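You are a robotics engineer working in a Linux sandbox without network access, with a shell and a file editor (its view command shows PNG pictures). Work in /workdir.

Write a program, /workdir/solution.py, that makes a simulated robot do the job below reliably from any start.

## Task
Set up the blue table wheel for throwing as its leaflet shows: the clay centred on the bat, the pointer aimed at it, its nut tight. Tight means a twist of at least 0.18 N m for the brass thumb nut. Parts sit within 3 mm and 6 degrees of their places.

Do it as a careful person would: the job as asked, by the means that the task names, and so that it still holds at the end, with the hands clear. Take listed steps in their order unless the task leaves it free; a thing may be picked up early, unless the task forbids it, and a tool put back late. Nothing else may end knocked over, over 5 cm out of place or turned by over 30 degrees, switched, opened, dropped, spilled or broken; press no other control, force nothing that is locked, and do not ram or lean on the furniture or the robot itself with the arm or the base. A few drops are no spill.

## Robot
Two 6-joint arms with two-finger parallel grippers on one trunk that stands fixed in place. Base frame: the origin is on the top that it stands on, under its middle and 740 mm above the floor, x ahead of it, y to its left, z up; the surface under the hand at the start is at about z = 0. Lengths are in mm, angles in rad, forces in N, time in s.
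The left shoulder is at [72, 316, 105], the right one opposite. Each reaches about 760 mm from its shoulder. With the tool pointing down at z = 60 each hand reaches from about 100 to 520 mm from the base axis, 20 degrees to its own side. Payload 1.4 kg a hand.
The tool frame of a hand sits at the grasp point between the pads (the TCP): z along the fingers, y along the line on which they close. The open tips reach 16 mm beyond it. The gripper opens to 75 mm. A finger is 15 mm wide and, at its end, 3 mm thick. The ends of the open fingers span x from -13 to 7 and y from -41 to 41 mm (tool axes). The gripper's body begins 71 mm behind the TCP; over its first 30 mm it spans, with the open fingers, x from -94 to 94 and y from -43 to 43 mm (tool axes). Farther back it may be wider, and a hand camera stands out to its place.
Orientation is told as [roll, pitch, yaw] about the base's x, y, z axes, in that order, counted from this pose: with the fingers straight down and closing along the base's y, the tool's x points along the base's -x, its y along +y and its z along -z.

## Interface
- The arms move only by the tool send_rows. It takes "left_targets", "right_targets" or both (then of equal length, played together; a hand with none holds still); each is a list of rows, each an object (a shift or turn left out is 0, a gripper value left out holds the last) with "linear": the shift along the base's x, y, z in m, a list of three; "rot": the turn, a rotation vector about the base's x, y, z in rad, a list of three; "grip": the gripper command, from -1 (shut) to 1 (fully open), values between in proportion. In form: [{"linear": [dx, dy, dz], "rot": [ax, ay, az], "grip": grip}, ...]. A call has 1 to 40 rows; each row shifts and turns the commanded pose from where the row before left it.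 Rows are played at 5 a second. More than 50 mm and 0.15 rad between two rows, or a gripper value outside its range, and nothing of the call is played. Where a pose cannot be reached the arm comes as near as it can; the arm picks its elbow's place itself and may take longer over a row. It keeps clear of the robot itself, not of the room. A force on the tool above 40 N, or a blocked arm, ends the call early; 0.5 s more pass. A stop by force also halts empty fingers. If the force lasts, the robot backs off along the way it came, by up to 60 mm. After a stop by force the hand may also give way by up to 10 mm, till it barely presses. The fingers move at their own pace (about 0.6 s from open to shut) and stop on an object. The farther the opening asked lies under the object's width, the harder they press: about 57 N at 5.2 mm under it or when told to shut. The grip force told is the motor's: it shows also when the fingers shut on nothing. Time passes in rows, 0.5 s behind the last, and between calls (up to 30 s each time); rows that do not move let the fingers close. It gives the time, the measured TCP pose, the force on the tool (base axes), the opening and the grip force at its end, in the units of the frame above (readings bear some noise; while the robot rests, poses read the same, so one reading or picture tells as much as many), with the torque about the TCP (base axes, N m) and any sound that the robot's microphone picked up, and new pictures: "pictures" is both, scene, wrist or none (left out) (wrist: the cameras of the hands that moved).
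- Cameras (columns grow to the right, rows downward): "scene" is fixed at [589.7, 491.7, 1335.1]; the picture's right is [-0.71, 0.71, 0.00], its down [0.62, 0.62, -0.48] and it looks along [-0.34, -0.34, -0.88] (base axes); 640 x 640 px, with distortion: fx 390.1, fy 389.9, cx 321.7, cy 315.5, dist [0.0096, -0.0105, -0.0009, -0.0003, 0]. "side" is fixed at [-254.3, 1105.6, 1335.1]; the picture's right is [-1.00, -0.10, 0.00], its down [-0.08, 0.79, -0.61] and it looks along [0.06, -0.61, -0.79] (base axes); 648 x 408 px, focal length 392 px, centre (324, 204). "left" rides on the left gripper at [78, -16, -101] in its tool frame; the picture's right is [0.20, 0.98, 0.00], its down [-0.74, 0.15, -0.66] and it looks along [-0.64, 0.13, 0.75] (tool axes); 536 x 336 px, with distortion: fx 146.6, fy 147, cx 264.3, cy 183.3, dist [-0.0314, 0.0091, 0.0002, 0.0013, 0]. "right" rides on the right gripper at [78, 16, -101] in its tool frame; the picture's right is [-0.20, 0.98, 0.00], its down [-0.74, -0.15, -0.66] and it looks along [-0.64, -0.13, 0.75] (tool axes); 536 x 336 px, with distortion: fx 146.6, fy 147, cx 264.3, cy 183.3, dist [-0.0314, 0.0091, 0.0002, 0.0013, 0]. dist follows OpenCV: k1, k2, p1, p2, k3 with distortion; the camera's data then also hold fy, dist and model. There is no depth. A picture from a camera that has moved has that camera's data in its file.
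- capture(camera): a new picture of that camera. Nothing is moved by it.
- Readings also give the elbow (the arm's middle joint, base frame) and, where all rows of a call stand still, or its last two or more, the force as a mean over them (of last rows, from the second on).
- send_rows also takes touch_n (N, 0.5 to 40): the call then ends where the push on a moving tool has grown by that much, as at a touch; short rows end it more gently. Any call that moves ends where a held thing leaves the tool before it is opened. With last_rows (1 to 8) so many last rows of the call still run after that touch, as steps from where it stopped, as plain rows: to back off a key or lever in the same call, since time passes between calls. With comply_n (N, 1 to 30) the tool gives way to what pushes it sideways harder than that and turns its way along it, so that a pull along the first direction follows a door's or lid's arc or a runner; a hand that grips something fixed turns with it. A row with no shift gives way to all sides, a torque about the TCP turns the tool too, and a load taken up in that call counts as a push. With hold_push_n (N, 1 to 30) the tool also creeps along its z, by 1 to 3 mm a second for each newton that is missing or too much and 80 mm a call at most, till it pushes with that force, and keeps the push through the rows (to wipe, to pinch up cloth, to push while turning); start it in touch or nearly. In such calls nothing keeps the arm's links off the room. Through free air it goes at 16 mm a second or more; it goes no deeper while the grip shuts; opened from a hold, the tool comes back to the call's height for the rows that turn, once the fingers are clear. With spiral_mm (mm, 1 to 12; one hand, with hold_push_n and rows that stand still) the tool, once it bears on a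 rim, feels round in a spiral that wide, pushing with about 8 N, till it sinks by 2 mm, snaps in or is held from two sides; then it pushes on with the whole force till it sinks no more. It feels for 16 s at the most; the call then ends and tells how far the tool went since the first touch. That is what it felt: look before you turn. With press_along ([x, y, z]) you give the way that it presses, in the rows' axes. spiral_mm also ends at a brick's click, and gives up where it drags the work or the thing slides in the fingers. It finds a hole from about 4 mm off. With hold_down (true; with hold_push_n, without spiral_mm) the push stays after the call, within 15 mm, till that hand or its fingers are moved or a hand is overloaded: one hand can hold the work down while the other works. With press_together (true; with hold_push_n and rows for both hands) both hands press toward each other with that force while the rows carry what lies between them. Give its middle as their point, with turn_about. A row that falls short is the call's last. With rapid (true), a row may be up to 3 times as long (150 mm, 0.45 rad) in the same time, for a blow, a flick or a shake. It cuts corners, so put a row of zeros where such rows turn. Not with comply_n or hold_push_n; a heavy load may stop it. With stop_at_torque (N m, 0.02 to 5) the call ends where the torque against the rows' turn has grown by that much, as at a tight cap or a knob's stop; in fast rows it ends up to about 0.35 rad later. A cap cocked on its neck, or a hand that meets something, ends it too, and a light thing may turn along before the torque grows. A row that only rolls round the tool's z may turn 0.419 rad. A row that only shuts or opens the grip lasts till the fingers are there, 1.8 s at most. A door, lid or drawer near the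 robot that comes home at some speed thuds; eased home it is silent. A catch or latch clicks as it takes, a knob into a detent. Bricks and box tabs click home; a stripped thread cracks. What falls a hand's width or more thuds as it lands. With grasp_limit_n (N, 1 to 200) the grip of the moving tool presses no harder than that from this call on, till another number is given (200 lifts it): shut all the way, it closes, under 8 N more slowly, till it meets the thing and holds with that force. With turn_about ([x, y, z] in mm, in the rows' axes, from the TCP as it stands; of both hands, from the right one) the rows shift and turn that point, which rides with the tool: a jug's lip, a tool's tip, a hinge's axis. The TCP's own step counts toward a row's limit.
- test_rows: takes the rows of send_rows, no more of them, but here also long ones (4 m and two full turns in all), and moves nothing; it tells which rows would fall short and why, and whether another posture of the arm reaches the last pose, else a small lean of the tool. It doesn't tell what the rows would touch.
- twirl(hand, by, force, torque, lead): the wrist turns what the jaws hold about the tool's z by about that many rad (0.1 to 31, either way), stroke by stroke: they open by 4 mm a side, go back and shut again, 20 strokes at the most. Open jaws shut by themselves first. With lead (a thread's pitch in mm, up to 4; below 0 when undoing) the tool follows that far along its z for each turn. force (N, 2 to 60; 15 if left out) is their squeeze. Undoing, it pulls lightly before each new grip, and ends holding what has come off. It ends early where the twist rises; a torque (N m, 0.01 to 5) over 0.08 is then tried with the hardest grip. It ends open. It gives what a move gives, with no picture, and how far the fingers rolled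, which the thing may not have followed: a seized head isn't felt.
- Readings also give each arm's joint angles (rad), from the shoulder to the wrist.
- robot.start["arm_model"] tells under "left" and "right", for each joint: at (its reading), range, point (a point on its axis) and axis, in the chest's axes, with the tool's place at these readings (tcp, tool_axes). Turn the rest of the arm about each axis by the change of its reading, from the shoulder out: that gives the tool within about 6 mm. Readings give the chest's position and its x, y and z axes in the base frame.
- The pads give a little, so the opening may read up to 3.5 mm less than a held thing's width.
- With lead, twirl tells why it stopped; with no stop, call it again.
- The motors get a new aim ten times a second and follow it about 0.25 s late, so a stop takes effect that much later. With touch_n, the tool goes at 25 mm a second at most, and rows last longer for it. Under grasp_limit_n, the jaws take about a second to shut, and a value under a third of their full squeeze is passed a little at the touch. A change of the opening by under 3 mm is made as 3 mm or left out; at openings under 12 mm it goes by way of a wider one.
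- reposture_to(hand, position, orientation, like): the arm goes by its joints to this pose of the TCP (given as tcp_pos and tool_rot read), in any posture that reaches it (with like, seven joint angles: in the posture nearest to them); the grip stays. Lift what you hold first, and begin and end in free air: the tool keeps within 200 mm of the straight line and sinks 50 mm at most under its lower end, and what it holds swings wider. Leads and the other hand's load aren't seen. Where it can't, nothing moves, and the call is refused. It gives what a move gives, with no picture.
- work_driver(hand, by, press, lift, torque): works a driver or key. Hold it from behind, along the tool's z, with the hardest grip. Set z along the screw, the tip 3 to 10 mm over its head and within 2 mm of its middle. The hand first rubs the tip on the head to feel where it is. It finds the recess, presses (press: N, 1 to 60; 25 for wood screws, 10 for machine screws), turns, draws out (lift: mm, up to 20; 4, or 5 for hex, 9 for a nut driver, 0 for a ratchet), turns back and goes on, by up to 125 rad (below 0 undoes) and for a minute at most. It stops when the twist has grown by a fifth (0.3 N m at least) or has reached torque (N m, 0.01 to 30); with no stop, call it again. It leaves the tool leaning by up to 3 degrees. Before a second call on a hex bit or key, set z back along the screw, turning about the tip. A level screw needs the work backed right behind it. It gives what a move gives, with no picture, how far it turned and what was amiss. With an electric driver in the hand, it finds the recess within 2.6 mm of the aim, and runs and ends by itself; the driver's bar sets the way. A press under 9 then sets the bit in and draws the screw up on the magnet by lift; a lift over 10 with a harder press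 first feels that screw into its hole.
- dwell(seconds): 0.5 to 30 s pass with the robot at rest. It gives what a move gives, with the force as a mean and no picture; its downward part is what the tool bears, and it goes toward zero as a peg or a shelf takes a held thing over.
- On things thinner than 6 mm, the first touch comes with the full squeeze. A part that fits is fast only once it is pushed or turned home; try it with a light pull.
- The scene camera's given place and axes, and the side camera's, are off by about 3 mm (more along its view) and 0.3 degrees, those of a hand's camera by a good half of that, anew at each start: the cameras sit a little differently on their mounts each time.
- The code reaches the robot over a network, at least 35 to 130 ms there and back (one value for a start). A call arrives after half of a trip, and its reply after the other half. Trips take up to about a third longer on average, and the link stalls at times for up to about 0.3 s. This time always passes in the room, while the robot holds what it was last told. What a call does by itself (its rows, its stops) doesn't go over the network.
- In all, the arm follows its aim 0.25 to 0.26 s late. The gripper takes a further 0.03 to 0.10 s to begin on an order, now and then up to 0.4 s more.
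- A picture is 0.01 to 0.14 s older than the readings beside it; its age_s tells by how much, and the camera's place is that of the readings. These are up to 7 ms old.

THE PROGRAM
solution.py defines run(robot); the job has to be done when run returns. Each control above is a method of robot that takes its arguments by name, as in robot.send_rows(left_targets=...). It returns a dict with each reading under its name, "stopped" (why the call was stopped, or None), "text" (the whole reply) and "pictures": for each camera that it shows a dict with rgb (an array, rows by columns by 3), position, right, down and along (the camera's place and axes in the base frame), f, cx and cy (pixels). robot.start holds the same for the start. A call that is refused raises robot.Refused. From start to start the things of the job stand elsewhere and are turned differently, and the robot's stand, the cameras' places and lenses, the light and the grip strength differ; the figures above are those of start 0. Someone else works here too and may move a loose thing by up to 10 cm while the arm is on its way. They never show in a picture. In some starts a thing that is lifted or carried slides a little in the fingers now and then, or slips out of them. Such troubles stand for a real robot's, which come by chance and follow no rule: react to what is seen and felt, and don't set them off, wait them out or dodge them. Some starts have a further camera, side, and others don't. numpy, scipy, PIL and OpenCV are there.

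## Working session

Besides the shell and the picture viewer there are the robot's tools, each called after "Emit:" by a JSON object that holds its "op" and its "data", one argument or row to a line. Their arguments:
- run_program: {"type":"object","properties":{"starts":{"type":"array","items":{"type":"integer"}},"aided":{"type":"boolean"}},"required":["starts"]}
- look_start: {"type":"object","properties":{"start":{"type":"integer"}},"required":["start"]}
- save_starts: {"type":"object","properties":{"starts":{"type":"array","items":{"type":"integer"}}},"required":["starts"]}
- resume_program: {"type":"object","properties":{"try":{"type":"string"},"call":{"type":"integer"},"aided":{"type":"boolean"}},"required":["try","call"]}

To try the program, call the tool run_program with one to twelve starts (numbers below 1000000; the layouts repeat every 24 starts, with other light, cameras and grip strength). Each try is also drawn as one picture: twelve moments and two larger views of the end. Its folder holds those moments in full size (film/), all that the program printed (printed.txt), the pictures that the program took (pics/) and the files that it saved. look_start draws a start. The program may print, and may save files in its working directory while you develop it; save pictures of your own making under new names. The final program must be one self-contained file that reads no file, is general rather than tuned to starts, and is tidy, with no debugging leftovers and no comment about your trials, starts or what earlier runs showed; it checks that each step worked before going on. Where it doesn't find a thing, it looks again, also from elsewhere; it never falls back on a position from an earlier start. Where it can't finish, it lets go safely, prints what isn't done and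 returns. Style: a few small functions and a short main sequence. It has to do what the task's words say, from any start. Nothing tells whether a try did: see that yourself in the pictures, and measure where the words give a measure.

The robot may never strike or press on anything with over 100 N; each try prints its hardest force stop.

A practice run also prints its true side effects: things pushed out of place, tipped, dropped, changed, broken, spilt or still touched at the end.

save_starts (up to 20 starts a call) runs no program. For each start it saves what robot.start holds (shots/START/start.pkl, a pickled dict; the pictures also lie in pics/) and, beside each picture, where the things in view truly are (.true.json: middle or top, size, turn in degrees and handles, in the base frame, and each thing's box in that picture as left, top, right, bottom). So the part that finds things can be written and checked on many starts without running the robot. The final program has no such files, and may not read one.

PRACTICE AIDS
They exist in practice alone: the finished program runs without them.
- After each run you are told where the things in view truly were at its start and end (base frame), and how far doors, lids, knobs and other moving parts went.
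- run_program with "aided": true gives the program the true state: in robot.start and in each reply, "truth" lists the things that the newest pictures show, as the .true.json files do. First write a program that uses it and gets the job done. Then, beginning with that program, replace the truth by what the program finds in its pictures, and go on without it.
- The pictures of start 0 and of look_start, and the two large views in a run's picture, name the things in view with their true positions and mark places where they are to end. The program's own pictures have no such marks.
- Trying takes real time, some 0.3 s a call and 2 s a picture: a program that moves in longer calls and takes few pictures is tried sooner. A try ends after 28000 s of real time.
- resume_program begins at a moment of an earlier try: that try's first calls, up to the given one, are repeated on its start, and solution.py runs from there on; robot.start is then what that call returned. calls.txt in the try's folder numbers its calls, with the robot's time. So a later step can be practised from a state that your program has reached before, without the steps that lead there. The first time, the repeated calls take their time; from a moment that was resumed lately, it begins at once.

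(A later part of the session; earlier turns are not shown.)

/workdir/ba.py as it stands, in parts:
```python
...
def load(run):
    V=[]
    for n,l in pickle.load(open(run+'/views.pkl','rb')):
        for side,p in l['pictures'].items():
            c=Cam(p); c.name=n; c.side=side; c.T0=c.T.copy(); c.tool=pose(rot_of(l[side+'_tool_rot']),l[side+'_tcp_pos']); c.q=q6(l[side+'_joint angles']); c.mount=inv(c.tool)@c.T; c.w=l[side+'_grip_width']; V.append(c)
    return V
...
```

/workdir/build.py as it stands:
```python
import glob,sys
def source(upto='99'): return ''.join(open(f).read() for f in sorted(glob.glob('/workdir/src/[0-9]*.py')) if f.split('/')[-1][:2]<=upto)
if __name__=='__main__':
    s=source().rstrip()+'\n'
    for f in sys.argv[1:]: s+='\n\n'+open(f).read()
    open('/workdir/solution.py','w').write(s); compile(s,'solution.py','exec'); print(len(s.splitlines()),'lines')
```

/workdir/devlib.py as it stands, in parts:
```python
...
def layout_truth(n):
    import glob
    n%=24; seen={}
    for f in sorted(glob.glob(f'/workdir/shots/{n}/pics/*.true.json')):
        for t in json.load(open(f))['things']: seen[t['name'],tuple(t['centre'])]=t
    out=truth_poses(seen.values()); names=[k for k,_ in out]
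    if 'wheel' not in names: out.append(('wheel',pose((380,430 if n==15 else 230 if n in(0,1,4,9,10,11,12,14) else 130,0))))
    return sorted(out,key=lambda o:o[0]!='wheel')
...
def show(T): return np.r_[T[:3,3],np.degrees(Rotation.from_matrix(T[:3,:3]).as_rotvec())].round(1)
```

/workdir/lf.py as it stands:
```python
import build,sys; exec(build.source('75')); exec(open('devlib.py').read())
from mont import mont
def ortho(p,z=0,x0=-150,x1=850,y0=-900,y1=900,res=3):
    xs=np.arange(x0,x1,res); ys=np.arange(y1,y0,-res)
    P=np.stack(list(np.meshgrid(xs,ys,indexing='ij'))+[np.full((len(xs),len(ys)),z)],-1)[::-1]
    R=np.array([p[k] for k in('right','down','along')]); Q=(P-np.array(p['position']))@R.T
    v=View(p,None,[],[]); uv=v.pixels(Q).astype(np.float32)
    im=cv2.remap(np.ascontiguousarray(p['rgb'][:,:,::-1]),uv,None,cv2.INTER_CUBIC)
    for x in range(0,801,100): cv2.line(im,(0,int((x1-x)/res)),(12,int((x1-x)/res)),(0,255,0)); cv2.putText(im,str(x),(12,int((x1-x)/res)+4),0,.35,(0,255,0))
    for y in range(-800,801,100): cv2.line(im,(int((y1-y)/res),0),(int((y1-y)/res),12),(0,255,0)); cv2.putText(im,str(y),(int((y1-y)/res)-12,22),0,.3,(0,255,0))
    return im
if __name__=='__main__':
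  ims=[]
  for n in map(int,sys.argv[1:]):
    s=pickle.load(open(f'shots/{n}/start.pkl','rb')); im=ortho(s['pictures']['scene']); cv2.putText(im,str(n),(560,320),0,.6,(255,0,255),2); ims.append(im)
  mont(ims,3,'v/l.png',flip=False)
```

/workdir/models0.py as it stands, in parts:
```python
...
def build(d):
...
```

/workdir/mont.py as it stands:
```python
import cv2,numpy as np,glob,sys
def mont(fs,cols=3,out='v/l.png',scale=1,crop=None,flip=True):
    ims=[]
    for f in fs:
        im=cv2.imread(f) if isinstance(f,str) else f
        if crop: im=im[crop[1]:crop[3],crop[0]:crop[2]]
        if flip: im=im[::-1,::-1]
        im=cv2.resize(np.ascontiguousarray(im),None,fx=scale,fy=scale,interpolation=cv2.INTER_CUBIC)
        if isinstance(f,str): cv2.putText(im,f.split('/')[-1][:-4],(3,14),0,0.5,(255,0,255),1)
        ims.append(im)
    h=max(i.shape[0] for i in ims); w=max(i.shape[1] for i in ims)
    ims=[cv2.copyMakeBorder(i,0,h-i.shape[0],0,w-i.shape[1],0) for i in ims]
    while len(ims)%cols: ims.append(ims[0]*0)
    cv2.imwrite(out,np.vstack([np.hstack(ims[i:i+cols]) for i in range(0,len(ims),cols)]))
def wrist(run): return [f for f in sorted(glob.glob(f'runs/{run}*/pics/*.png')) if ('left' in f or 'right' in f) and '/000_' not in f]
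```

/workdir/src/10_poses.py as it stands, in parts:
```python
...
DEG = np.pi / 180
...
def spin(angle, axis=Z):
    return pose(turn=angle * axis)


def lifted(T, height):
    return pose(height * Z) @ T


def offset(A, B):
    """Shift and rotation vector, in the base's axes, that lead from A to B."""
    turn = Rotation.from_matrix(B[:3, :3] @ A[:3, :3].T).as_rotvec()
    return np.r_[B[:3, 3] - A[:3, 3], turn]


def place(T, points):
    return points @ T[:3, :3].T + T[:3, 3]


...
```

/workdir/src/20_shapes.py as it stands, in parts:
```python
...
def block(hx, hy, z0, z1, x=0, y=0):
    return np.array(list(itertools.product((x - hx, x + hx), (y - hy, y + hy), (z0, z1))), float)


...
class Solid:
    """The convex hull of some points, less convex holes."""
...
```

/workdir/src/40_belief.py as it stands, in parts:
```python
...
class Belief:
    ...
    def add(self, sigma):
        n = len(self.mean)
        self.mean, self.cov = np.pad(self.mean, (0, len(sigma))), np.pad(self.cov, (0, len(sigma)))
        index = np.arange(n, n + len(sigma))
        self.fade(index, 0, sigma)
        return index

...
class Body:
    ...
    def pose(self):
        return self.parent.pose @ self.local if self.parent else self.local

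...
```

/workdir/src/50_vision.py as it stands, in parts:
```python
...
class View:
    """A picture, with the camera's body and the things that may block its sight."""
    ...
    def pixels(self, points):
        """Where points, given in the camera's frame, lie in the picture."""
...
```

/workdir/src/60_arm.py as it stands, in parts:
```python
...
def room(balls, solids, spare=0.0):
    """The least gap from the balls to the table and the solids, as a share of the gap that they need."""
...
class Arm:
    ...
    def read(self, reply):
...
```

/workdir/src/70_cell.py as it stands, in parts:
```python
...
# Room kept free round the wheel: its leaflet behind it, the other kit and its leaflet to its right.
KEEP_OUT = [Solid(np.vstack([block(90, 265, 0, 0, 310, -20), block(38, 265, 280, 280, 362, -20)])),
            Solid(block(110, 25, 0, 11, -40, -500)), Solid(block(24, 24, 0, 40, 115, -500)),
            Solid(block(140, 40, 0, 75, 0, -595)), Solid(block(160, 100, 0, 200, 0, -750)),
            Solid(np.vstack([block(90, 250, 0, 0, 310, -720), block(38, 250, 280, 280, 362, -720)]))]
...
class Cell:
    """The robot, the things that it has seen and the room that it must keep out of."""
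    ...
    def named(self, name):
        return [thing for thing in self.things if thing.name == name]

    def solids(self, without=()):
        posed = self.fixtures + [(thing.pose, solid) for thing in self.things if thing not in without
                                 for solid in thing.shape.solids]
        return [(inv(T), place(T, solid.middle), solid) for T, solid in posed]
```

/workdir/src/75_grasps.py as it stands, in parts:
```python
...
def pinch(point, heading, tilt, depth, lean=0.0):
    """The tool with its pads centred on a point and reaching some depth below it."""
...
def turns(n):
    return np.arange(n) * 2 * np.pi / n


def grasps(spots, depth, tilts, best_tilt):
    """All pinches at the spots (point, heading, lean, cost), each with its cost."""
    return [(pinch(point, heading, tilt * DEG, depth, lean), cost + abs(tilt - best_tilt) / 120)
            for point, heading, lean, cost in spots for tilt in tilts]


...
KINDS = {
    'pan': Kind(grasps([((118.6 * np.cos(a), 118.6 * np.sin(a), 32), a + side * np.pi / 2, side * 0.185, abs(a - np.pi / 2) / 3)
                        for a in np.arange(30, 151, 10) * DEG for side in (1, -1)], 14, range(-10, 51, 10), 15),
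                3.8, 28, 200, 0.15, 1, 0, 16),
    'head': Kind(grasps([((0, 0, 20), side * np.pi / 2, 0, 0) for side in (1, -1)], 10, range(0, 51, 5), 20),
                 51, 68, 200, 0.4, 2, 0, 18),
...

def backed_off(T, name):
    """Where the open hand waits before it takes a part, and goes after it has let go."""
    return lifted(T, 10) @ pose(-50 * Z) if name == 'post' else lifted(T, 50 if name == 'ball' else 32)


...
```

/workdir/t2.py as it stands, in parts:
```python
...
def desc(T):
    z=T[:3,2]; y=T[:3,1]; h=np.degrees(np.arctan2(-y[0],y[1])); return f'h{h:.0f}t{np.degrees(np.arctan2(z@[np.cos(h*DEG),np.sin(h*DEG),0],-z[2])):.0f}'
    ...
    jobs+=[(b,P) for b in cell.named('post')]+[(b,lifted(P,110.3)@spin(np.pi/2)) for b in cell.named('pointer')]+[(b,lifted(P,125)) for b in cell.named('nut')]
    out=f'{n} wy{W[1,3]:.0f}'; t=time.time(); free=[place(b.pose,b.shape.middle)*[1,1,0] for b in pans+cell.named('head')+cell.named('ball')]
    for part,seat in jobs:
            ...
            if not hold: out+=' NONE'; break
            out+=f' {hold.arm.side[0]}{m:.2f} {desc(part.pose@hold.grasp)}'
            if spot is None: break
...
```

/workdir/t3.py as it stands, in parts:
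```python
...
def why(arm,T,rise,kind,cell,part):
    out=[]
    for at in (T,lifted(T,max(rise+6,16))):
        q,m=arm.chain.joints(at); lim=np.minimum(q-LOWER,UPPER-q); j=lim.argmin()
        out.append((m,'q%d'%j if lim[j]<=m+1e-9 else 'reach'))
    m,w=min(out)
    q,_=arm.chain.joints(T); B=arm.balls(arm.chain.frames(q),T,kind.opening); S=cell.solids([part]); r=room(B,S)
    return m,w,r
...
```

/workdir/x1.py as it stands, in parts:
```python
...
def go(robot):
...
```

View /workdir/v/l.png

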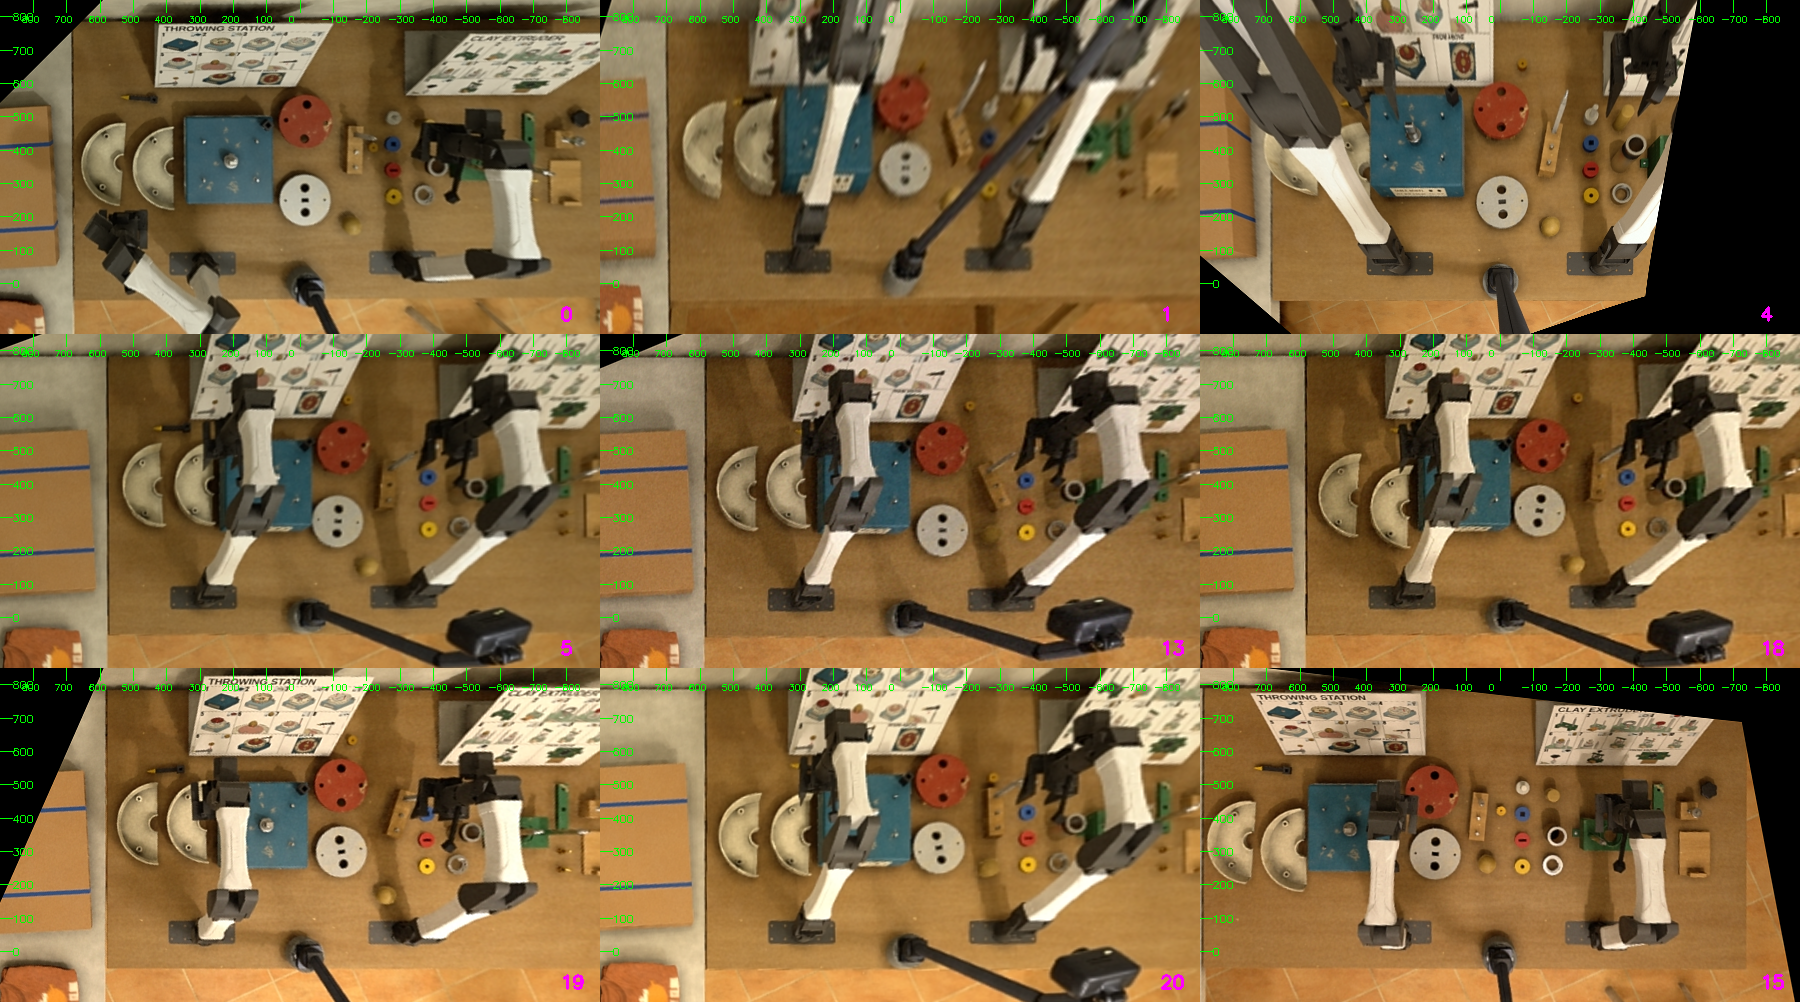

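```bash
cd /workdir && cat > lf2.py <<'E'
exec(open('lf.py').read().split("if __name__")[0])
ims=[]
for n,cam in ((0,'scene'),(19,'scene'),(0,'side'),(15,'scene'),(4,'scene'),(2,'scene')):
    s=pickle.load(open(f'shots/{n}/start.pkl','rb')); p=s['pictures'][cam]; W=dict(layout_truth(n))['wheel']
    im=cv2.resize(np.ascontiguousarray(p['rgb'][:,:,::-1]),None,fx=3,fy=3,interpolation=cv2.INTER_CUBIC)
    R=np.array([p[k] for k in('right','down','along')]); v=View(p,None,[],[])
    px=lambda P:((v.pixels((place(W,np.array(P,float))-np.array(p['position']))@R.T)+.5)*3-.5).astype(np.int32)
    U=px([(210,210,0),(210,-210,0),(335,-210,270),(335,210,270)]); cv2.polylines(im,[U],True,(0,255,0),1)
    U2=px([(180,-550,0),(180,-970,0),(305,-970,270),(305,-550,270)]); cv2.polylines(im,[U2],True,(255,0,0),1)
    c=np.vstack([U,U2]).mean(0).astype(int); im=cv2.copyMakeBorder(im,600,600,600,600,0)[c[1]+150:c[1]+1050,c[0]+100:c[0]+1100]; ims.append(im); print(n,cam,p['position'])
mont(ims,3,'v/l.png',flip=False,scale=.66)
E
python lf2.py
```

```text
0 scene [ 589.7  491.7 1335.1]
19 scene [ 336.2  551.9 1478.8]
0 side [-254.3 1105.6 1335.1]
15 scene [ 587.9  151.1 1502.1]
4 scene [-90.6  24.4 636.4]
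2 scene [ 653.8  434.1 1257.7]
```

View /workdir/v/l.png

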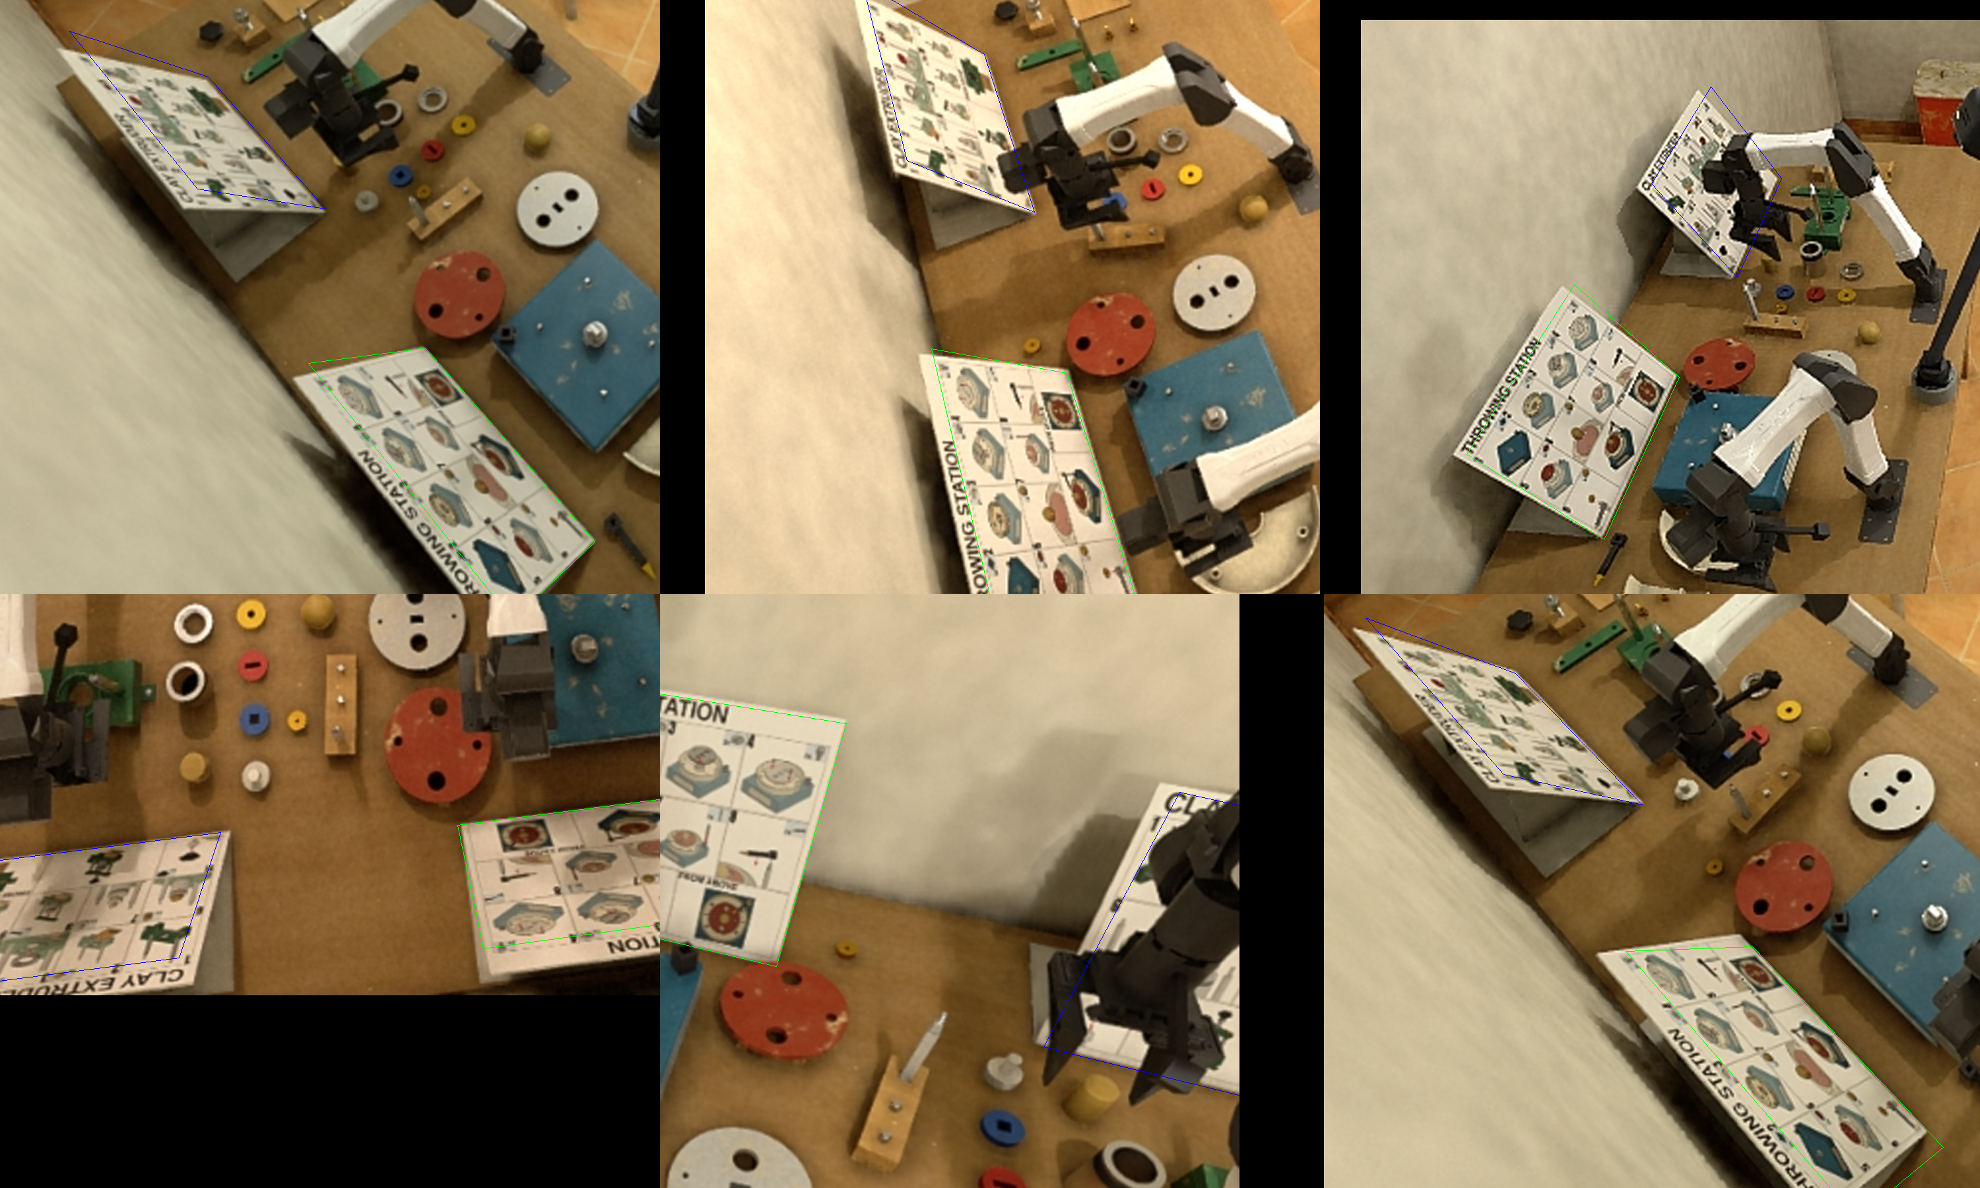

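```bash
cd /workdir && python - <<'E'
s=open('src/70_cell.py').read()
a=s.index('KEEP_OUT ='); b=s.index('MAST =')
s=s[:a]+'''KEEP_OUT = [Solid(np.vstack([block(110, 216, 0, 0, 316), block(36, 216, 285, 285, 390)])),
            Solid(block(110, 25, 0, 11, -40, -500)), Solid(block(22, 22, 0, 40, 115, -500)),
            Solid(block(140, 35, 0, 75, 0, -595)), Solid(block(160, 100, 0, 200, 0, -750)),
            Solid(np.vstack([block(120, 220, 0, 0, 296, -760), block(40, 220, 290, 290, 376, -760)]))]
'''+s[b:]
open('src/70_cell.py','w').write(s)
E
(python t2.py 0 1 2 3 4 5 6 7 8 9 10 11 > v/a.txt &  python t2.py 12 13 14 15 16 17 18 19 20 21 22 23 > v/b.txt; wait); cat v/a.txt v/b.txt | sed 's/| pan.*| post/| post/'
```

```text
0 wy230 | post r0.81 h-2t50 | poin l0.53 h85t30 via[340. 628.] l0.88 h135t35 | nut l0.79 h-93t50 3.4s
1 wy230 | post r0.81 h15t50 | poin l0.53 h91t20 via[404. 556.] l0.88 h-45t35 | nut r0.53 h15t40 via[315. -14.] l0.92 h-0t35 3.7s
2 wy130 | post r0.85 h7t45 | poin l0.76 h-90t40 | nut r0.83 h-25t45 2.1s
3 wy130 | post r0.85 h8t45 | poin l0.28 h-90t15 via[372. 340.] l0.83 h-30t40 | nut r0.83 h21t45 2.8s
4 wy230 | post r0.81 h-10t50 | poin l-0.31 h104t-10 via[339. 406.] l0.44 h-75t35 | nut r0.48 h14t45 via[236.  -6.] l0.92 h-0t35 4.1s
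5 wy130 | post r0.85 h-5t45 | poin NONE | nut r0.79 h54t50 2.8s
6 wy130 | post r0.85 h-17t45 | poin l0.48 h58t20 via[387. 461.] l0.83 h-60t40 | nut r0.83 h4t45 2.4s
7 wy130 | post r0.85 h-28t45 | poin l0.48 h86t20 via[363. 462.] l0.83 h-60t40 | nut r0.83 h-16t45 2.6s
8 wy130 | post r0.85 h-8t45 | poin l0.24 h85t20 via[402. 460.] l0.83 h-60t40 | nut r0.83 h-32t45 2.8s
9 wy230 | post r0.81 h-7t50 | poin l0.53 h95t20 via[312. 494.] l0.88 h120t35 | nut r0.53 h12t40 via[290. -19.] l0.92 h-0t35 4.0s
10 wy230 | post r0.81 h-13t50 | poin l0.88 h-68t35 | nut l0.79 h-42t50 2.6s
11 wy230 | post r0.81 h-9t50 | poin l0.37 h67t0 via[354. 400.] l0.83 h-60t40 | nut r0.57 h-22t25 via[317. -14.] l0.92 h-0t35 3.7s
12 wy230 | post r0.81 h-16t50 | poin l-0.50 h-84t0 via[431. 438.] l0.88 h-15t35 | nut r0.48 h-0t45 via[274. -15.] l0.92 h-0t35 3.9s
13 wy130 | post r0.85 h24t45 | poin NONE | nut r0.83 h10t45 1.9s
14 wy230 | post r0.81 h1t50 | poin l0.53 h65t20 via[416. 568.] l0.88 h-45t35 | nut r0.53 h17t40 via[271.  -5.] l0.92 h-0t35 3.7s
15 wy430 | post l0.85 h-95t45 | poin l0.28 h86t45 via[272. 660.] l0.83 h150t40 | nut l0.96 h-86t30 3.2s
16 wy130 | post r0.85 h2t45 | poin l-0.09 h-93t40 | nut r0.83 h-1t45 2.6s
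17 wy130 | post r0.85 h-3t45 | poin l-0.02 h83t20 via[402. 460.] l0.83 h-60t40 | nut r0.83 h-30t45 2.6s
18 wy130 | post r0.85 h-6t45 | poin NONE | nut r0.83 h-6t45 2.0s
19 wy130 | post r0.85 h-17t45 | poin l-0.00 h94t20 via[407. 456.] l0.83 h-60t40 | nut r0.83 h25t45 2.7s
20 wy130 | post r0.85 h2t45 | poin NONE | nut r0.53 h-66t25 via[307. -99.] l0.88 h-0t40 3.0s
21 wy130 | post r0.85 h-0t45 | poin l0.83 h-73t40 | nut r0.83 h-30t45 2.1s
22 wy130 | post r0.85 h-10t45 | poin l0.48 h-99t10 via[412. 328.] l0.83 h-15t40 | nut r0.83 h-18t45 2.6s
23 wy130 | post r0.85 h-4t45 | poin l0.05 h89t25 via[391. 466.] l0.83 h-60t40 | nut r0.83 h-50t45 3.1s
```

```bash
cd /workdir && cat > t5.py <<'E'
import build,sys; exec(build.source('75')); exec(open('devlib.py').read())
exec(open('t3.py').read().split('\n',1)[1].split('for n in')[0])
for n in map(int,sys.argv[1:]):
    class R: start=pickle.load(open(f'shots/{n}/start.pkl','rb'))
    cell=Cell(R)
    for k,T in layout_truth(n):
        if k in('wheel','pointer'): cell.add(k,T,[2,2,.2,.002,.002,.03])
    W=cell.named('wheel')[0].pose; cell.fixtures+=[(W,s) for s in KEEP_OUT]; part=cell.named('pointer')[0]; kind=KINDS['pointer']; arm=cell.arms[0]
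    print(n,show(part.pose),W[1,3])
    for x in (0,30,60):
      for h in (0,np.pi):
        o=f'   x{x} h{h/DEG:.0f}'
        for t in (-10,0,10,20,30,40,50):
            m,w,r=why(arm,part.pose@pinch((x,0,5),h,t*DEG,3.5),0,kind,cell,part); o+=f' | t{t} {m:.2f}{w[:2]} r{r:.1f}'
        print(o)
E
python t5.py 5 13 18 20 4 12
```

```text
5 [568.  350.5   0.    0.    0.   90. ] 130.0
   x0 h0 | t-10 -0.14re r-2.7 | t0 -0.12q3 r-2.2 | t10 -0.12q3 r-1.9 | t20 -0.12q3 r-2.1 | t30 -0.13q3 r-1.5 | t40 -0.15q3 r-1.4 | t50 -0.20q3 r-1.6
   x0 h180 | t-10 -0.03q3 r-3.0 | t0 -0.13q3 r-2.5 | t10 -0.15q3 r-1.7 | t20 -0.18q3 r-1.1 | t30 -0.23q3 r-2.1 | t40 -0.29q3 r-2.4 | t50 -0.39q3 r-2.0
   x30 h0 | t-10 -0.23re r1.0 | t0 -0.14re r1.0 | t10 -0.10q3 r1.0 | t20 -0.09q3 r1.0 | t30 -0.03q3 r0.2 | t40 0.01q3 r-0.2 | t50 -0.03q3 r-1.0
   x30 h180 | t-10 0.00q3 r-0.7 | t0 -0.13q3 r0.4 | t10 -0.16q3 r0.8 | t20 -0.20q3 r1.0 | t30 -0.26re r1.0 | t40 -0.37re r1.0 | t50 -0.50re r1.0
   x60 h0 | t-10 -0.32re r1.0 | t0 -0.22re r1.0 | t10 -0.13re r1.0 | t20 -0.07q3 r1.0 | t30 -0.00q3 r1.0 | t40 0.06re r0.6 | t50 0.08re r-1.0
   x60 h180 | t-10 0.01q3 r-0.7 | t0 -0.12q3 r0.4 | t10 -0.16q3 r1.0 | t20 -0.24re r1.0 | t30 -0.35re r1.0 | t40 -0.49re r1.0 | t50 -0.64re r1.0
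13 [549. 222.   0.   0.   0.  81.] 130.0
   x0 h0 | t-10 0.04q3 r-0.1 | t0 0.07q3 r-0.3 | t10 0.06q3 r-0.3 | t20 0.02q3 r-0.6 | t30 -0.04q3 r-1.2 | t40 -0.21q3 r-1.9 | t50 -0.31q3 r-2.4
   x0 h180 | t-10 0.04q3 r-3.4 | t0 0.07q3 r-1.8 | t10 0.06q3 r-0.2 | t20 0.03q3 r-0.0 | t30 -0.04q3 r0.1 | t40 -0.20q3 r0.8 | t50 -0.31q3 r-0.0
   x30 h0 | t-10 -0.05q3 r-0.3 | t0 0.03q3 r1.0 | t10 0.06q3 r0.5 | t20 0.06q3 r0.0 | t30 0.04q3 r-0.5 | t40 -0.02q3 r-1.0 | t50 -0.16q3 r-1.4
   x30 h180 | t-10 0.09q3 r-2.5 | t0 0.08q3 r-1.2 | t10 0.04q3 r0.5 | t20 -0.04q3 r1.0 | t30 -0.22q3 r1.0 | t40 -0.28q3 r0.6 | t50 -0.36q3 r0.2
   x60 h0 | t-10 -0.15q3 r-1.1 | t0 -0.04q3 r0.3 | t10 0.05q3 r1.0 | t20 0.09q3 r1.0 | t30 0.10q3 r1.0 | t40 0.08q3 r0.1 | t50 0.01q3 r-0.5
   x60 h180 | t-10 0.12q3 r-1.6 | t0 0.08q3 r-0.6 | t10 0.00q3 r1.0 | t20 -0.18q3 r1.0 | t30 -0.25q3 r1.0 | t40 -0.32q3 r0.6 | t50 -0.41q3 r-0.2
18 [542.  239.6   0.    0.    0.   77. ] 130.0
   x0 h0 | t-10 0.03q3 r0.6 | t0 0.11q3 r-0.8 | t10 0.15q3 r-1.2 | t20 0.16q3 r-1.6 | t30 0.16q3 r-2.3 | t40 0.13q3 r-3.3 | t50 0.06q3 r-4.2
   x0 h180 | t-10 0.19q3 r-4.5 | t0 0.16q3 r-3.5 | t10 0.11q3 r-2.3 | t20 0.03q3 r-1.0 | t30 -0.10q3 r-0.2 | t40 -0.31q3 r0.6 | t50 -0.41q3 r0.3
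   x30 h0 | t-10 -0.15q3 r-0.2 | t0 0.05q3 r1.0 | t10 0.13q3 r1.0 | t20 0.18q3 r0.3 | t30 0.21q3 r-1.2 | t40 0.21q3 r-2.3 | t50 0.17q3 r-2.9
   x30 h180 | t-10 0.21q3 r-4.4 | t0 0.16q3 r-2.0 | t10 0.07q3 r-0.7 | t20 -0.05q3 r0.9 | t30 -0.27q3 r1.0 | t40 -0.35q3 r0.8 | t50 -0.45q3 r0.6
   x60 h0 | t-10 -0.16q3 r-0.3 | t0 -0.07q3 r0.1 | t10 0.10q3 r1.0 | t20 0.18re r1.0 | t30 0.24q3 r1.0 | t40 0.27q3 r1.0 | t50 0.28q3 r-0.9
   x60 h180 | t-10 0.22q3 r-3.1 | t0 0.14q3 r-1.6 | t10 0.02q3 r0.7 | t20 -0.23q3 r1.0 | t30 -0.30q3 r1.0 | t40 -0.38q3 r0.8 | t50 -0.49q3 r-0.1
20 [544. 237.   0.   0.   0.  81.] 130.0
   x0 h0 | t-10 0.08q3 r0.0 | t0 0.11q3 r-0.9 | t10 0.12q3 r-1.0 | t20 0.10q3 r-1.3 | t30 0.06q3 r-1.9 | t40 -0.02q3 r-2.8 | t50 -0.17q3 r-3.3
   x0 h180 | t-10 0.12q3 r-4.4 | t0 0.13q3 r-2.1 | t10 0.11q3 r-1.4 | t20 0.06q3 r-0.3 | t30 -0.01q3 r0.2 | t40 -0.15q3 r0.7 | t50 -0.34q3 r0.2
   x30 h0 | t-10 0.00q3 r0.6 | t0 0.08q3 r1.0 | t10 0.12q3 r1.0 | t20 0.13q3 r-0.1 | t30 0.12q3 r-1.2 | t40 0.08q3 r-1.9 | t50 -0.00q3 r-2.4
   x30 h180 | t-10 0.16q3 r-3.5 | t0 0.14q3 r-1.8 | t10 0.09q3 r-0.1 | t20 0.01q3 r1.0 | t30 -0.13q3 r1.0 | t40 -0.30q3 r0.8 | t50 -0.39q3 r0.5
   x60 h0 | t-10 -0.16q3 r0.6 | t0 0.02q3 r1.0 | t10 0.10q3 r1.0 | t20 0.15q3 r1.0 | t30 0.17q3 r1.0 | t40 0.17q3 r1.0 | t50 0.12q3 r-0.8
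   x60 h180 | t-10 0.18q3 r-2.6 | t0 0.13q3 r-1.3 | t10 0.05q3 r0.7 | t20 -0.09q3 r1.0 | t30 -0.26q3 r1.0 | t40 -0.34q3 r1.0 | t50 -0.44q3 r0.6
4 [554.8 377.8   0.    0.    0.  104. ] 230.0
   x0 h0 | t-10 0.08q3 r1.0 | t0 0.05q3 r1.0 | t10 -0.02q3 r1.0 | t20 -0.19q3 r1.0 | t30 -0.23q3 r0.1 | t40 -0.29q3 r-2.1 | t50 -0.38q3 r-4.2
   x0 h180 | t-10 -0.15q3 r-1.5 | t0 -0.06q3 r0.0 | t10 0.02q3 r1.0 | t20 0.04q3 r1.0 | t30 0.04q3 r1.0 | t40 -0.01q3 r1.0 | t50 -0.12q3 r1.0
   x30 h0 | t-10 0.03q3 r1.0 | t0 0.04q3 r1.0 | t10 0.02q3 r1.0 | t20 -0.05q3 r1.0 | t30 -0.20q3 r1.0 | t40 -0.25q3 r-1.0 | t50 -0.33q3 r-3.1
   x30 h180 | t-10 -0.05q3 r-0.2 | t0 0.01q3 r1.0 | t10 0.03q3 r1.0 | t20 0.01q3 r1.0 | t30 -0.04q3 r1.0 | t40 -0.18q3 r1.0 | t50 -0.28q3 r1.0
   x60 h0 | t-10 -0.06q3 r1.0 | t0 0.01q3 r1.0 | t10 0.03q3 r1.0 | t20 0.01q3 r1.0 | t30 -0.04q3 r1.0 | t40 -0.16q3 r0.1 | t50 -0.28q3 r-2.0
   x60 h180 | t-10 0.04q3 r1.0 | t0 0.04q3 r1.0 | t10 0.01q3 r1.0 | t20 -0.05q3 r1.0 | t30 -0.20q3 r1.0 | t40 -0.26q3 r1.0 | t50 -0.34q3 r1.0
12 [554.7 376.7   0.    0.    0.   96. ] 230.0
   x0 h0 | t-10 -0.14q3 r1.0 | t0 -0.02q3 r1.0 | t10 0.01q3 r1.0 | t20 0.01q3 r1.0 | t30 -0.02q3 r0.8 | t40 -0.12q3 r0.7 | t50 -0.26q3 r-1.2
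   x0 h180 | t-10 0.04q3 r0.2 | t0 0.04q3 r1.0 | t10 -0.01q3 r1.0 | t20 -0.10q3 r1.0 | t30 -0.21q3 r1.0 | t40 -0.27q3 r1.0 | t50 -0.35q3 r1.0
   x30 h0 | t-10 -0.15q3 r1.0 | t0 -0.13q3 r1.0 | t10 -0.01q3 r1.0 | t20 0.04q3 r1.0 | t30 0.05q3 r1.0 | t40 0.02q3 r1.0 | t50 -0.06q3 r-0.8
   x30 h180 | t-10 0.08q3 r0.6 | t0 0.04q3 r1.0 | t10 -0.05q3 r1.0 | t20 -0.19q3 r1.0 | t30 -0.24q3 r1.0 | t40 -0.31q3 r1.0 | t50 -0.40q3 r1.0
   x60 h0 | t-10 -0.17re r1.0 | t0 -0.12q3 r1.0 | t10 -0.11q3 r1.0 | t20 0.04q3 r1.0 | t30 0.09re r1.0 | t40 0.11q3 r1.0 | t50 0.08q3 r-0.3
   x60 h180 | t-10 0.10q3 r0.6 | t0 0.02q3 r1.0 | t10 -0.16q3 r1.0 | t20 -0.21q3 r1.0 | t30 -0.26q3 r1.0 | t40 -0.34q3 r1.0 | t50 -0.45re r1.0
```

```bash
cd /workdir && python - <<'E'
s=open('src/75_grasps.py').read()
a=s.index('def grasps('); b=s.index('def backed_off')
s=s[:a]+'''class Grasp(NamedTuple):
    tool: np.ndarray   # in the part's frame
    point: np.ndarray  # between the pads
    width: float
    cost: float


def grasps(spots, width, depth, tilts, best_tilt):
    """All pinches at the spots (point, heading, lean, cost)."""
    return [Grasp(pinch(point, heading, tilt * DEG, depth, lean), np.array(point), width, cost + abs(tilt - best_tilt) / 120)
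            for point, heading, lean, cost in spots for tilt in tilts]


def around(point, n, first=0.0, cost=0.0):
    return [(point, first + a, 0, cost) for a in turns(n)]


class Kind(NamedTuple):
    """How a part is handled."""
    grasps: list
    gap: float       # from each open finger to the part
    force: float     # the most that it is squeezed with
    mass: float
    symmetry: int    # how many turns about its axis look the same
    draw: float      # how far it rises to come free where it lies
    sink: float      # how far it goes down onto its seat
    leans: tuple = (0,)  # how far askew the fingers may take it


KINDS = {
    'pan': Kind(grasps([((118.6 * np.cos(a), 118.6 * np.sin(a), 32), a + side * np.pi / 2, side * 0.185, abs(a - np.pi / 2) / 3)
                        for a in np.arange(30, 151, 10) * DEG for side in (1, -1)], 3.8, 14, range(-10, 51, 10), 15),
                12, 200, 0.15, 1, 0, 16),
    'head': Kind(grasps(around((0, 0, 20), 2, np.pi / 2), 51, 10, range(0, 51, 5), 20), 8.5, 200, 0.4, 2, 0, 18),
    'pin': Kind(grasps(around((0, 0, 5), 24), 12, 3, range(0, 61, 10), 10), 9, 200, 0, 24, 12, 12),
    'bat': Kind(grasps(around((69.5, 0, 9), 2, np.pi / 2) + around((-69.5, 0, 9), 2, np.pi / 2), 17, 7.5, range(-5, 56, 5), 15),
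                7.5, 200, 0.2, 2, 0, 10),
    'ball': Kind(grasps(around((0, 0, 22), 24), 51, 10, range(0, 51, 10), 15), 12, 6, 0.12, 24, 0, 0),
    'post': Kind(grasps([spot for z in (60, 80, 100) for spot in around((0, 0, z), 4, 0, z / 400)], 12, 10, range(30, 81, 5), 45),
                 19, 200, 0.05, 4, 26, 26),
    'pointer': Kind(grasps(around((0, 0, 8), 2), 22, 5.5, range(-10, 56, 5), 20) +
                    grasps([spot for x in (30, 45, 60) for spot in around((x, 0, 5), 2, 0, x / 150)], 12, 3.5, range(-10, 56, 5), 20),
                    8, 200, 0.02, 1, 0, 26, (0, 0.1, -0.1, 0.2, -0.2)),
    'nut': Kind(grasps(around((0, 0, 7), 24), 26.4, 4.5, range(10, 56, 5), 25), 10, 200, 0.05, 24, 0, 11),
}


def backed_off(T, name):
    """Where the open hand waits before it takes a part, and goes after it has let go."""
    return lifted(T, 10) @ pose(-50 * Z) if name == 'post' else lifted(T, 50 if name == 'ball' else 32)


def like(T, name):
    return [T @ spin(a) for a in turns(KINDS[name].symmetry)]


class Hold(NamedTuple):
    merit: float
    arm: Arm
    grasp: Grasp
    opening: float
    askew: np.ndarray  # the tool in the part's frame as the fingers shut


class Planner:
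    """Chooses the hand and the grasp for a part."""

    def __init__(self, cell, part):
        self.cell, self.part, self.kind = cell, part, KINDS[part.name]
        self.solids, self.known = cell.solids([part]), {}

    def ease(self, hold, T, rise):
        key = hold.arm.side, hold.opening, rise, (T.round(2) + 0.0).tobytes()
        if key not in self.known:
            ease = 1.0
            for at in (T, lifted(T, max(rise + 7, 16)), backed_off(T, self.part.name) if self.part.name == 'post' else T):
                if ease > 0:
                    ease = min(ease, hold.arm.ease(at, hold.opening, self.solids))
            self.known[key] = ease
        return self.known[key]

    def sift(self, holds, poses, rise, taking=False):
        """Those of the holds that also serve at one of the poses, best first."""
        rated = [(hold, max(self.ease(hold, T @ (hold.askew if taking else hold.grasp.tool), rise) for T in poses)) for hold in holds]
        return sorted([hold._replace(merit=min(hold.merit, ease - hold.grasp.cost)) for hold, ease in rated if ease > 0],
                      key=lambda hold: -hold.merit)

    def holds(self, leans=(0,)):
        for grasp, lean, arm in itertools.product(self.kind.grasps, leans, self.cell.arms):
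            opening = grasp.width + 2 * self.kind.gap
            askew = pose(grasp.point + abs(lean) * grasp.width / 2 * Z, lean * X) @ pose(-grasp.point) @ grasp.tool
            yield Hold(1 - grasp.cost - 2 * abs(lean), arm, grasp, opening, askew)

    def plan(self, seats, spots):
        """(merit, hold, spot): the next hold, and where to put the part down if it can't go to a seat in one."""
        first = self.sift(self.holds(self.kind.leans), [self.part.pose], self.kind.draw, taking=True)
        best = max([(hold.merit, hold, None) for hold in self.sift(first, seats, self.kind.sink)[:1]] + [(-9, None, None)],
                   key=lambda way: way[0])
        if best[0] < 0.3 and first:
            last = self.sift(self.holds(), seats, self.kind.sink)
            for spot in filter(self.is_free, spots):
                onward = self.sift(last[:12], [spot], 0)
                hither = onward and onward[0].merit - 0.35 > best[0] and self.sift(first[:30], like(spot, self.part.name), 0)
                if hither and min(hither[0].merit, onward[0].merit) - 0.35 > best[0]:
                    best = min(hither[0].merit, onward[0].merit) - 0.35, hither[0], spot
        return best

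    def is_free(self, spot):
        points = place(lifted(spot, 16), self.part.shape.points)
        return room(np.c_[points, np.zeros(len(points))], self.solids, 15) > 0.5


'''
open('src/75_grasps.py','w').write(s)
s=open('t2.py').read().replace("desc(part.pose@hold.grasp)}'","desc(part.pose@hold.grasp.tool)} x{hold.grasp.point[0]:.0f} ln{norm(offset(hold.askew,hold.grasp.tool)[3:]):.1f}'")
s=s.replace("for b in pans+cell.named('head')+cell.named('ball')]","for b in pans[:1]+cell.named('head')+cell.named('ball')]+[place(W,np.array([x,y,0.])) for x,y in ((0,300),(-80,260))]")
open('t2.py','w').write(s)
E
(python t2.py 0 1 2 3 4 5 6 7 8 9 10 11 > v/a.txt &  python t2.py 12 13 14 15 16 17 18 19 20 21 22 23 > v/b.txt; wait); cat v/a.txt v/b.txt | sed 's/| pan.*| poin/| poin/; s/ ln0.0//g; s/ x0//g'
```

```text
0 wy230 | poin l0.53 h85t30 via[214. -24.] l0.88 h-150t35 | nut l0.79 h-93t50 6.3s
1 wy230 | poin l0.36 h-89t30 ln0.2 | nut r0.53 h15t40 via[315. -14.] l0.92 h-0t35 3.9s
2 wy130 | poin l0.76 h-90t40 | nut r0.83 h-25t45 3.0s
3 wy130 | poin l0.63 h-90t40 ln0.1 | nut r0.83 h21t45 3.0s
4 wy230 | poin l0.68 h-76t35 ln0.1 | nut r0.48 h14t45 via[236.  -6.] l0.92 h-0t35 4.3s
5 wy130 | poin l0.35 h-90t40 ln0.2 | nut r0.79 h54t50 4.0s
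6 wy130 | poin l0.48 h58t10 via[ 241. -135.] l0.83 h-150t40 | nut r0.83 h4t45 5.5s
7 wy130 | poin l0.48 h86t15 via[ 207. -126.] l0.83 h-150t40 | nut r0.83 h-16t45 5.9s
8 wy130 | poin l0.43 h-95t40 ln0.2 | nut r0.83 h-32t45 3.0s
9 wy230 | poin l0.47 h-85t35 ln0.2 | nut r0.53 h12t40 via[290. -19.] l0.92 h-0t35 4.4s
10 wy230 | poin l0.88 h-68t35 | nut l0.79 h-42t50 3.6s
11 wy230 | poin l0.37 h67t0 via[354. 400.] l0.83 h-60t40 | nut r0.57 h-22t25 via[317. -14.] l0.92 h-0t35 6.3s
12 wy230 | poin l0.47 h-84t35 ln0.2 | nut r0.48 h-0t45 via[274. -15.] l0.92 h-0t35 4.0s
13 wy130 | poin l0.25 h-99t20 x30 ln0.1 via[384. 309.] l0.63 h-90t40 ln0.1 | nut r0.83 h10t45 6.2s
14 wy230 | poin l0.53 h65t20 via[232. -27.] l0.88 h-150t35 | nut r0.53 h17t40 via[271.  -5.] l0.92 h-0t35 6.9s
15 wy430 | poin l0.28 h86t40 ln0.1 via[272. 660.] l0.83 h150t40 | nut l0.96 h-86t30 6.3s
16 wy130 | poin l0.48 h-93t35 x30 ln0.1 | nut r0.83 h-1t45 2.9s
17 wy130 | poin l0.43 h-97t40 ln0.2 | nut r0.83 h-30t45 3.0s
18 wy130 | poin l0.45 h77t20 x30 via[392. 387.] l0.83 h-75t40 | nut r0.83 h-6t45 6.6s
19 wy130 | poin l0.43 h-86t40 ln0.2 | nut r0.83 h25t45 2.8s
20 wy130 | poin l0.24 h-99t20 x30 ln0.1 via[344. 295.] l0.69 h-90t40 | nut r0.53 h-66t25 via[307. -99.] l0.88 h-0t40 7.2s
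21 wy130 | poin l0.83 h-73t40 | nut r0.83 h-30t45 3.0s
22 wy130 | poin l0.48 h-99t10 via[412. 328.] l0.83 h-15t40 | nut r0.83 h-18t45 4.7s
23 wy130 | poin l0.33 h-91t40 ln0.2 | nut r0.83 h-50t45 2.9s
```

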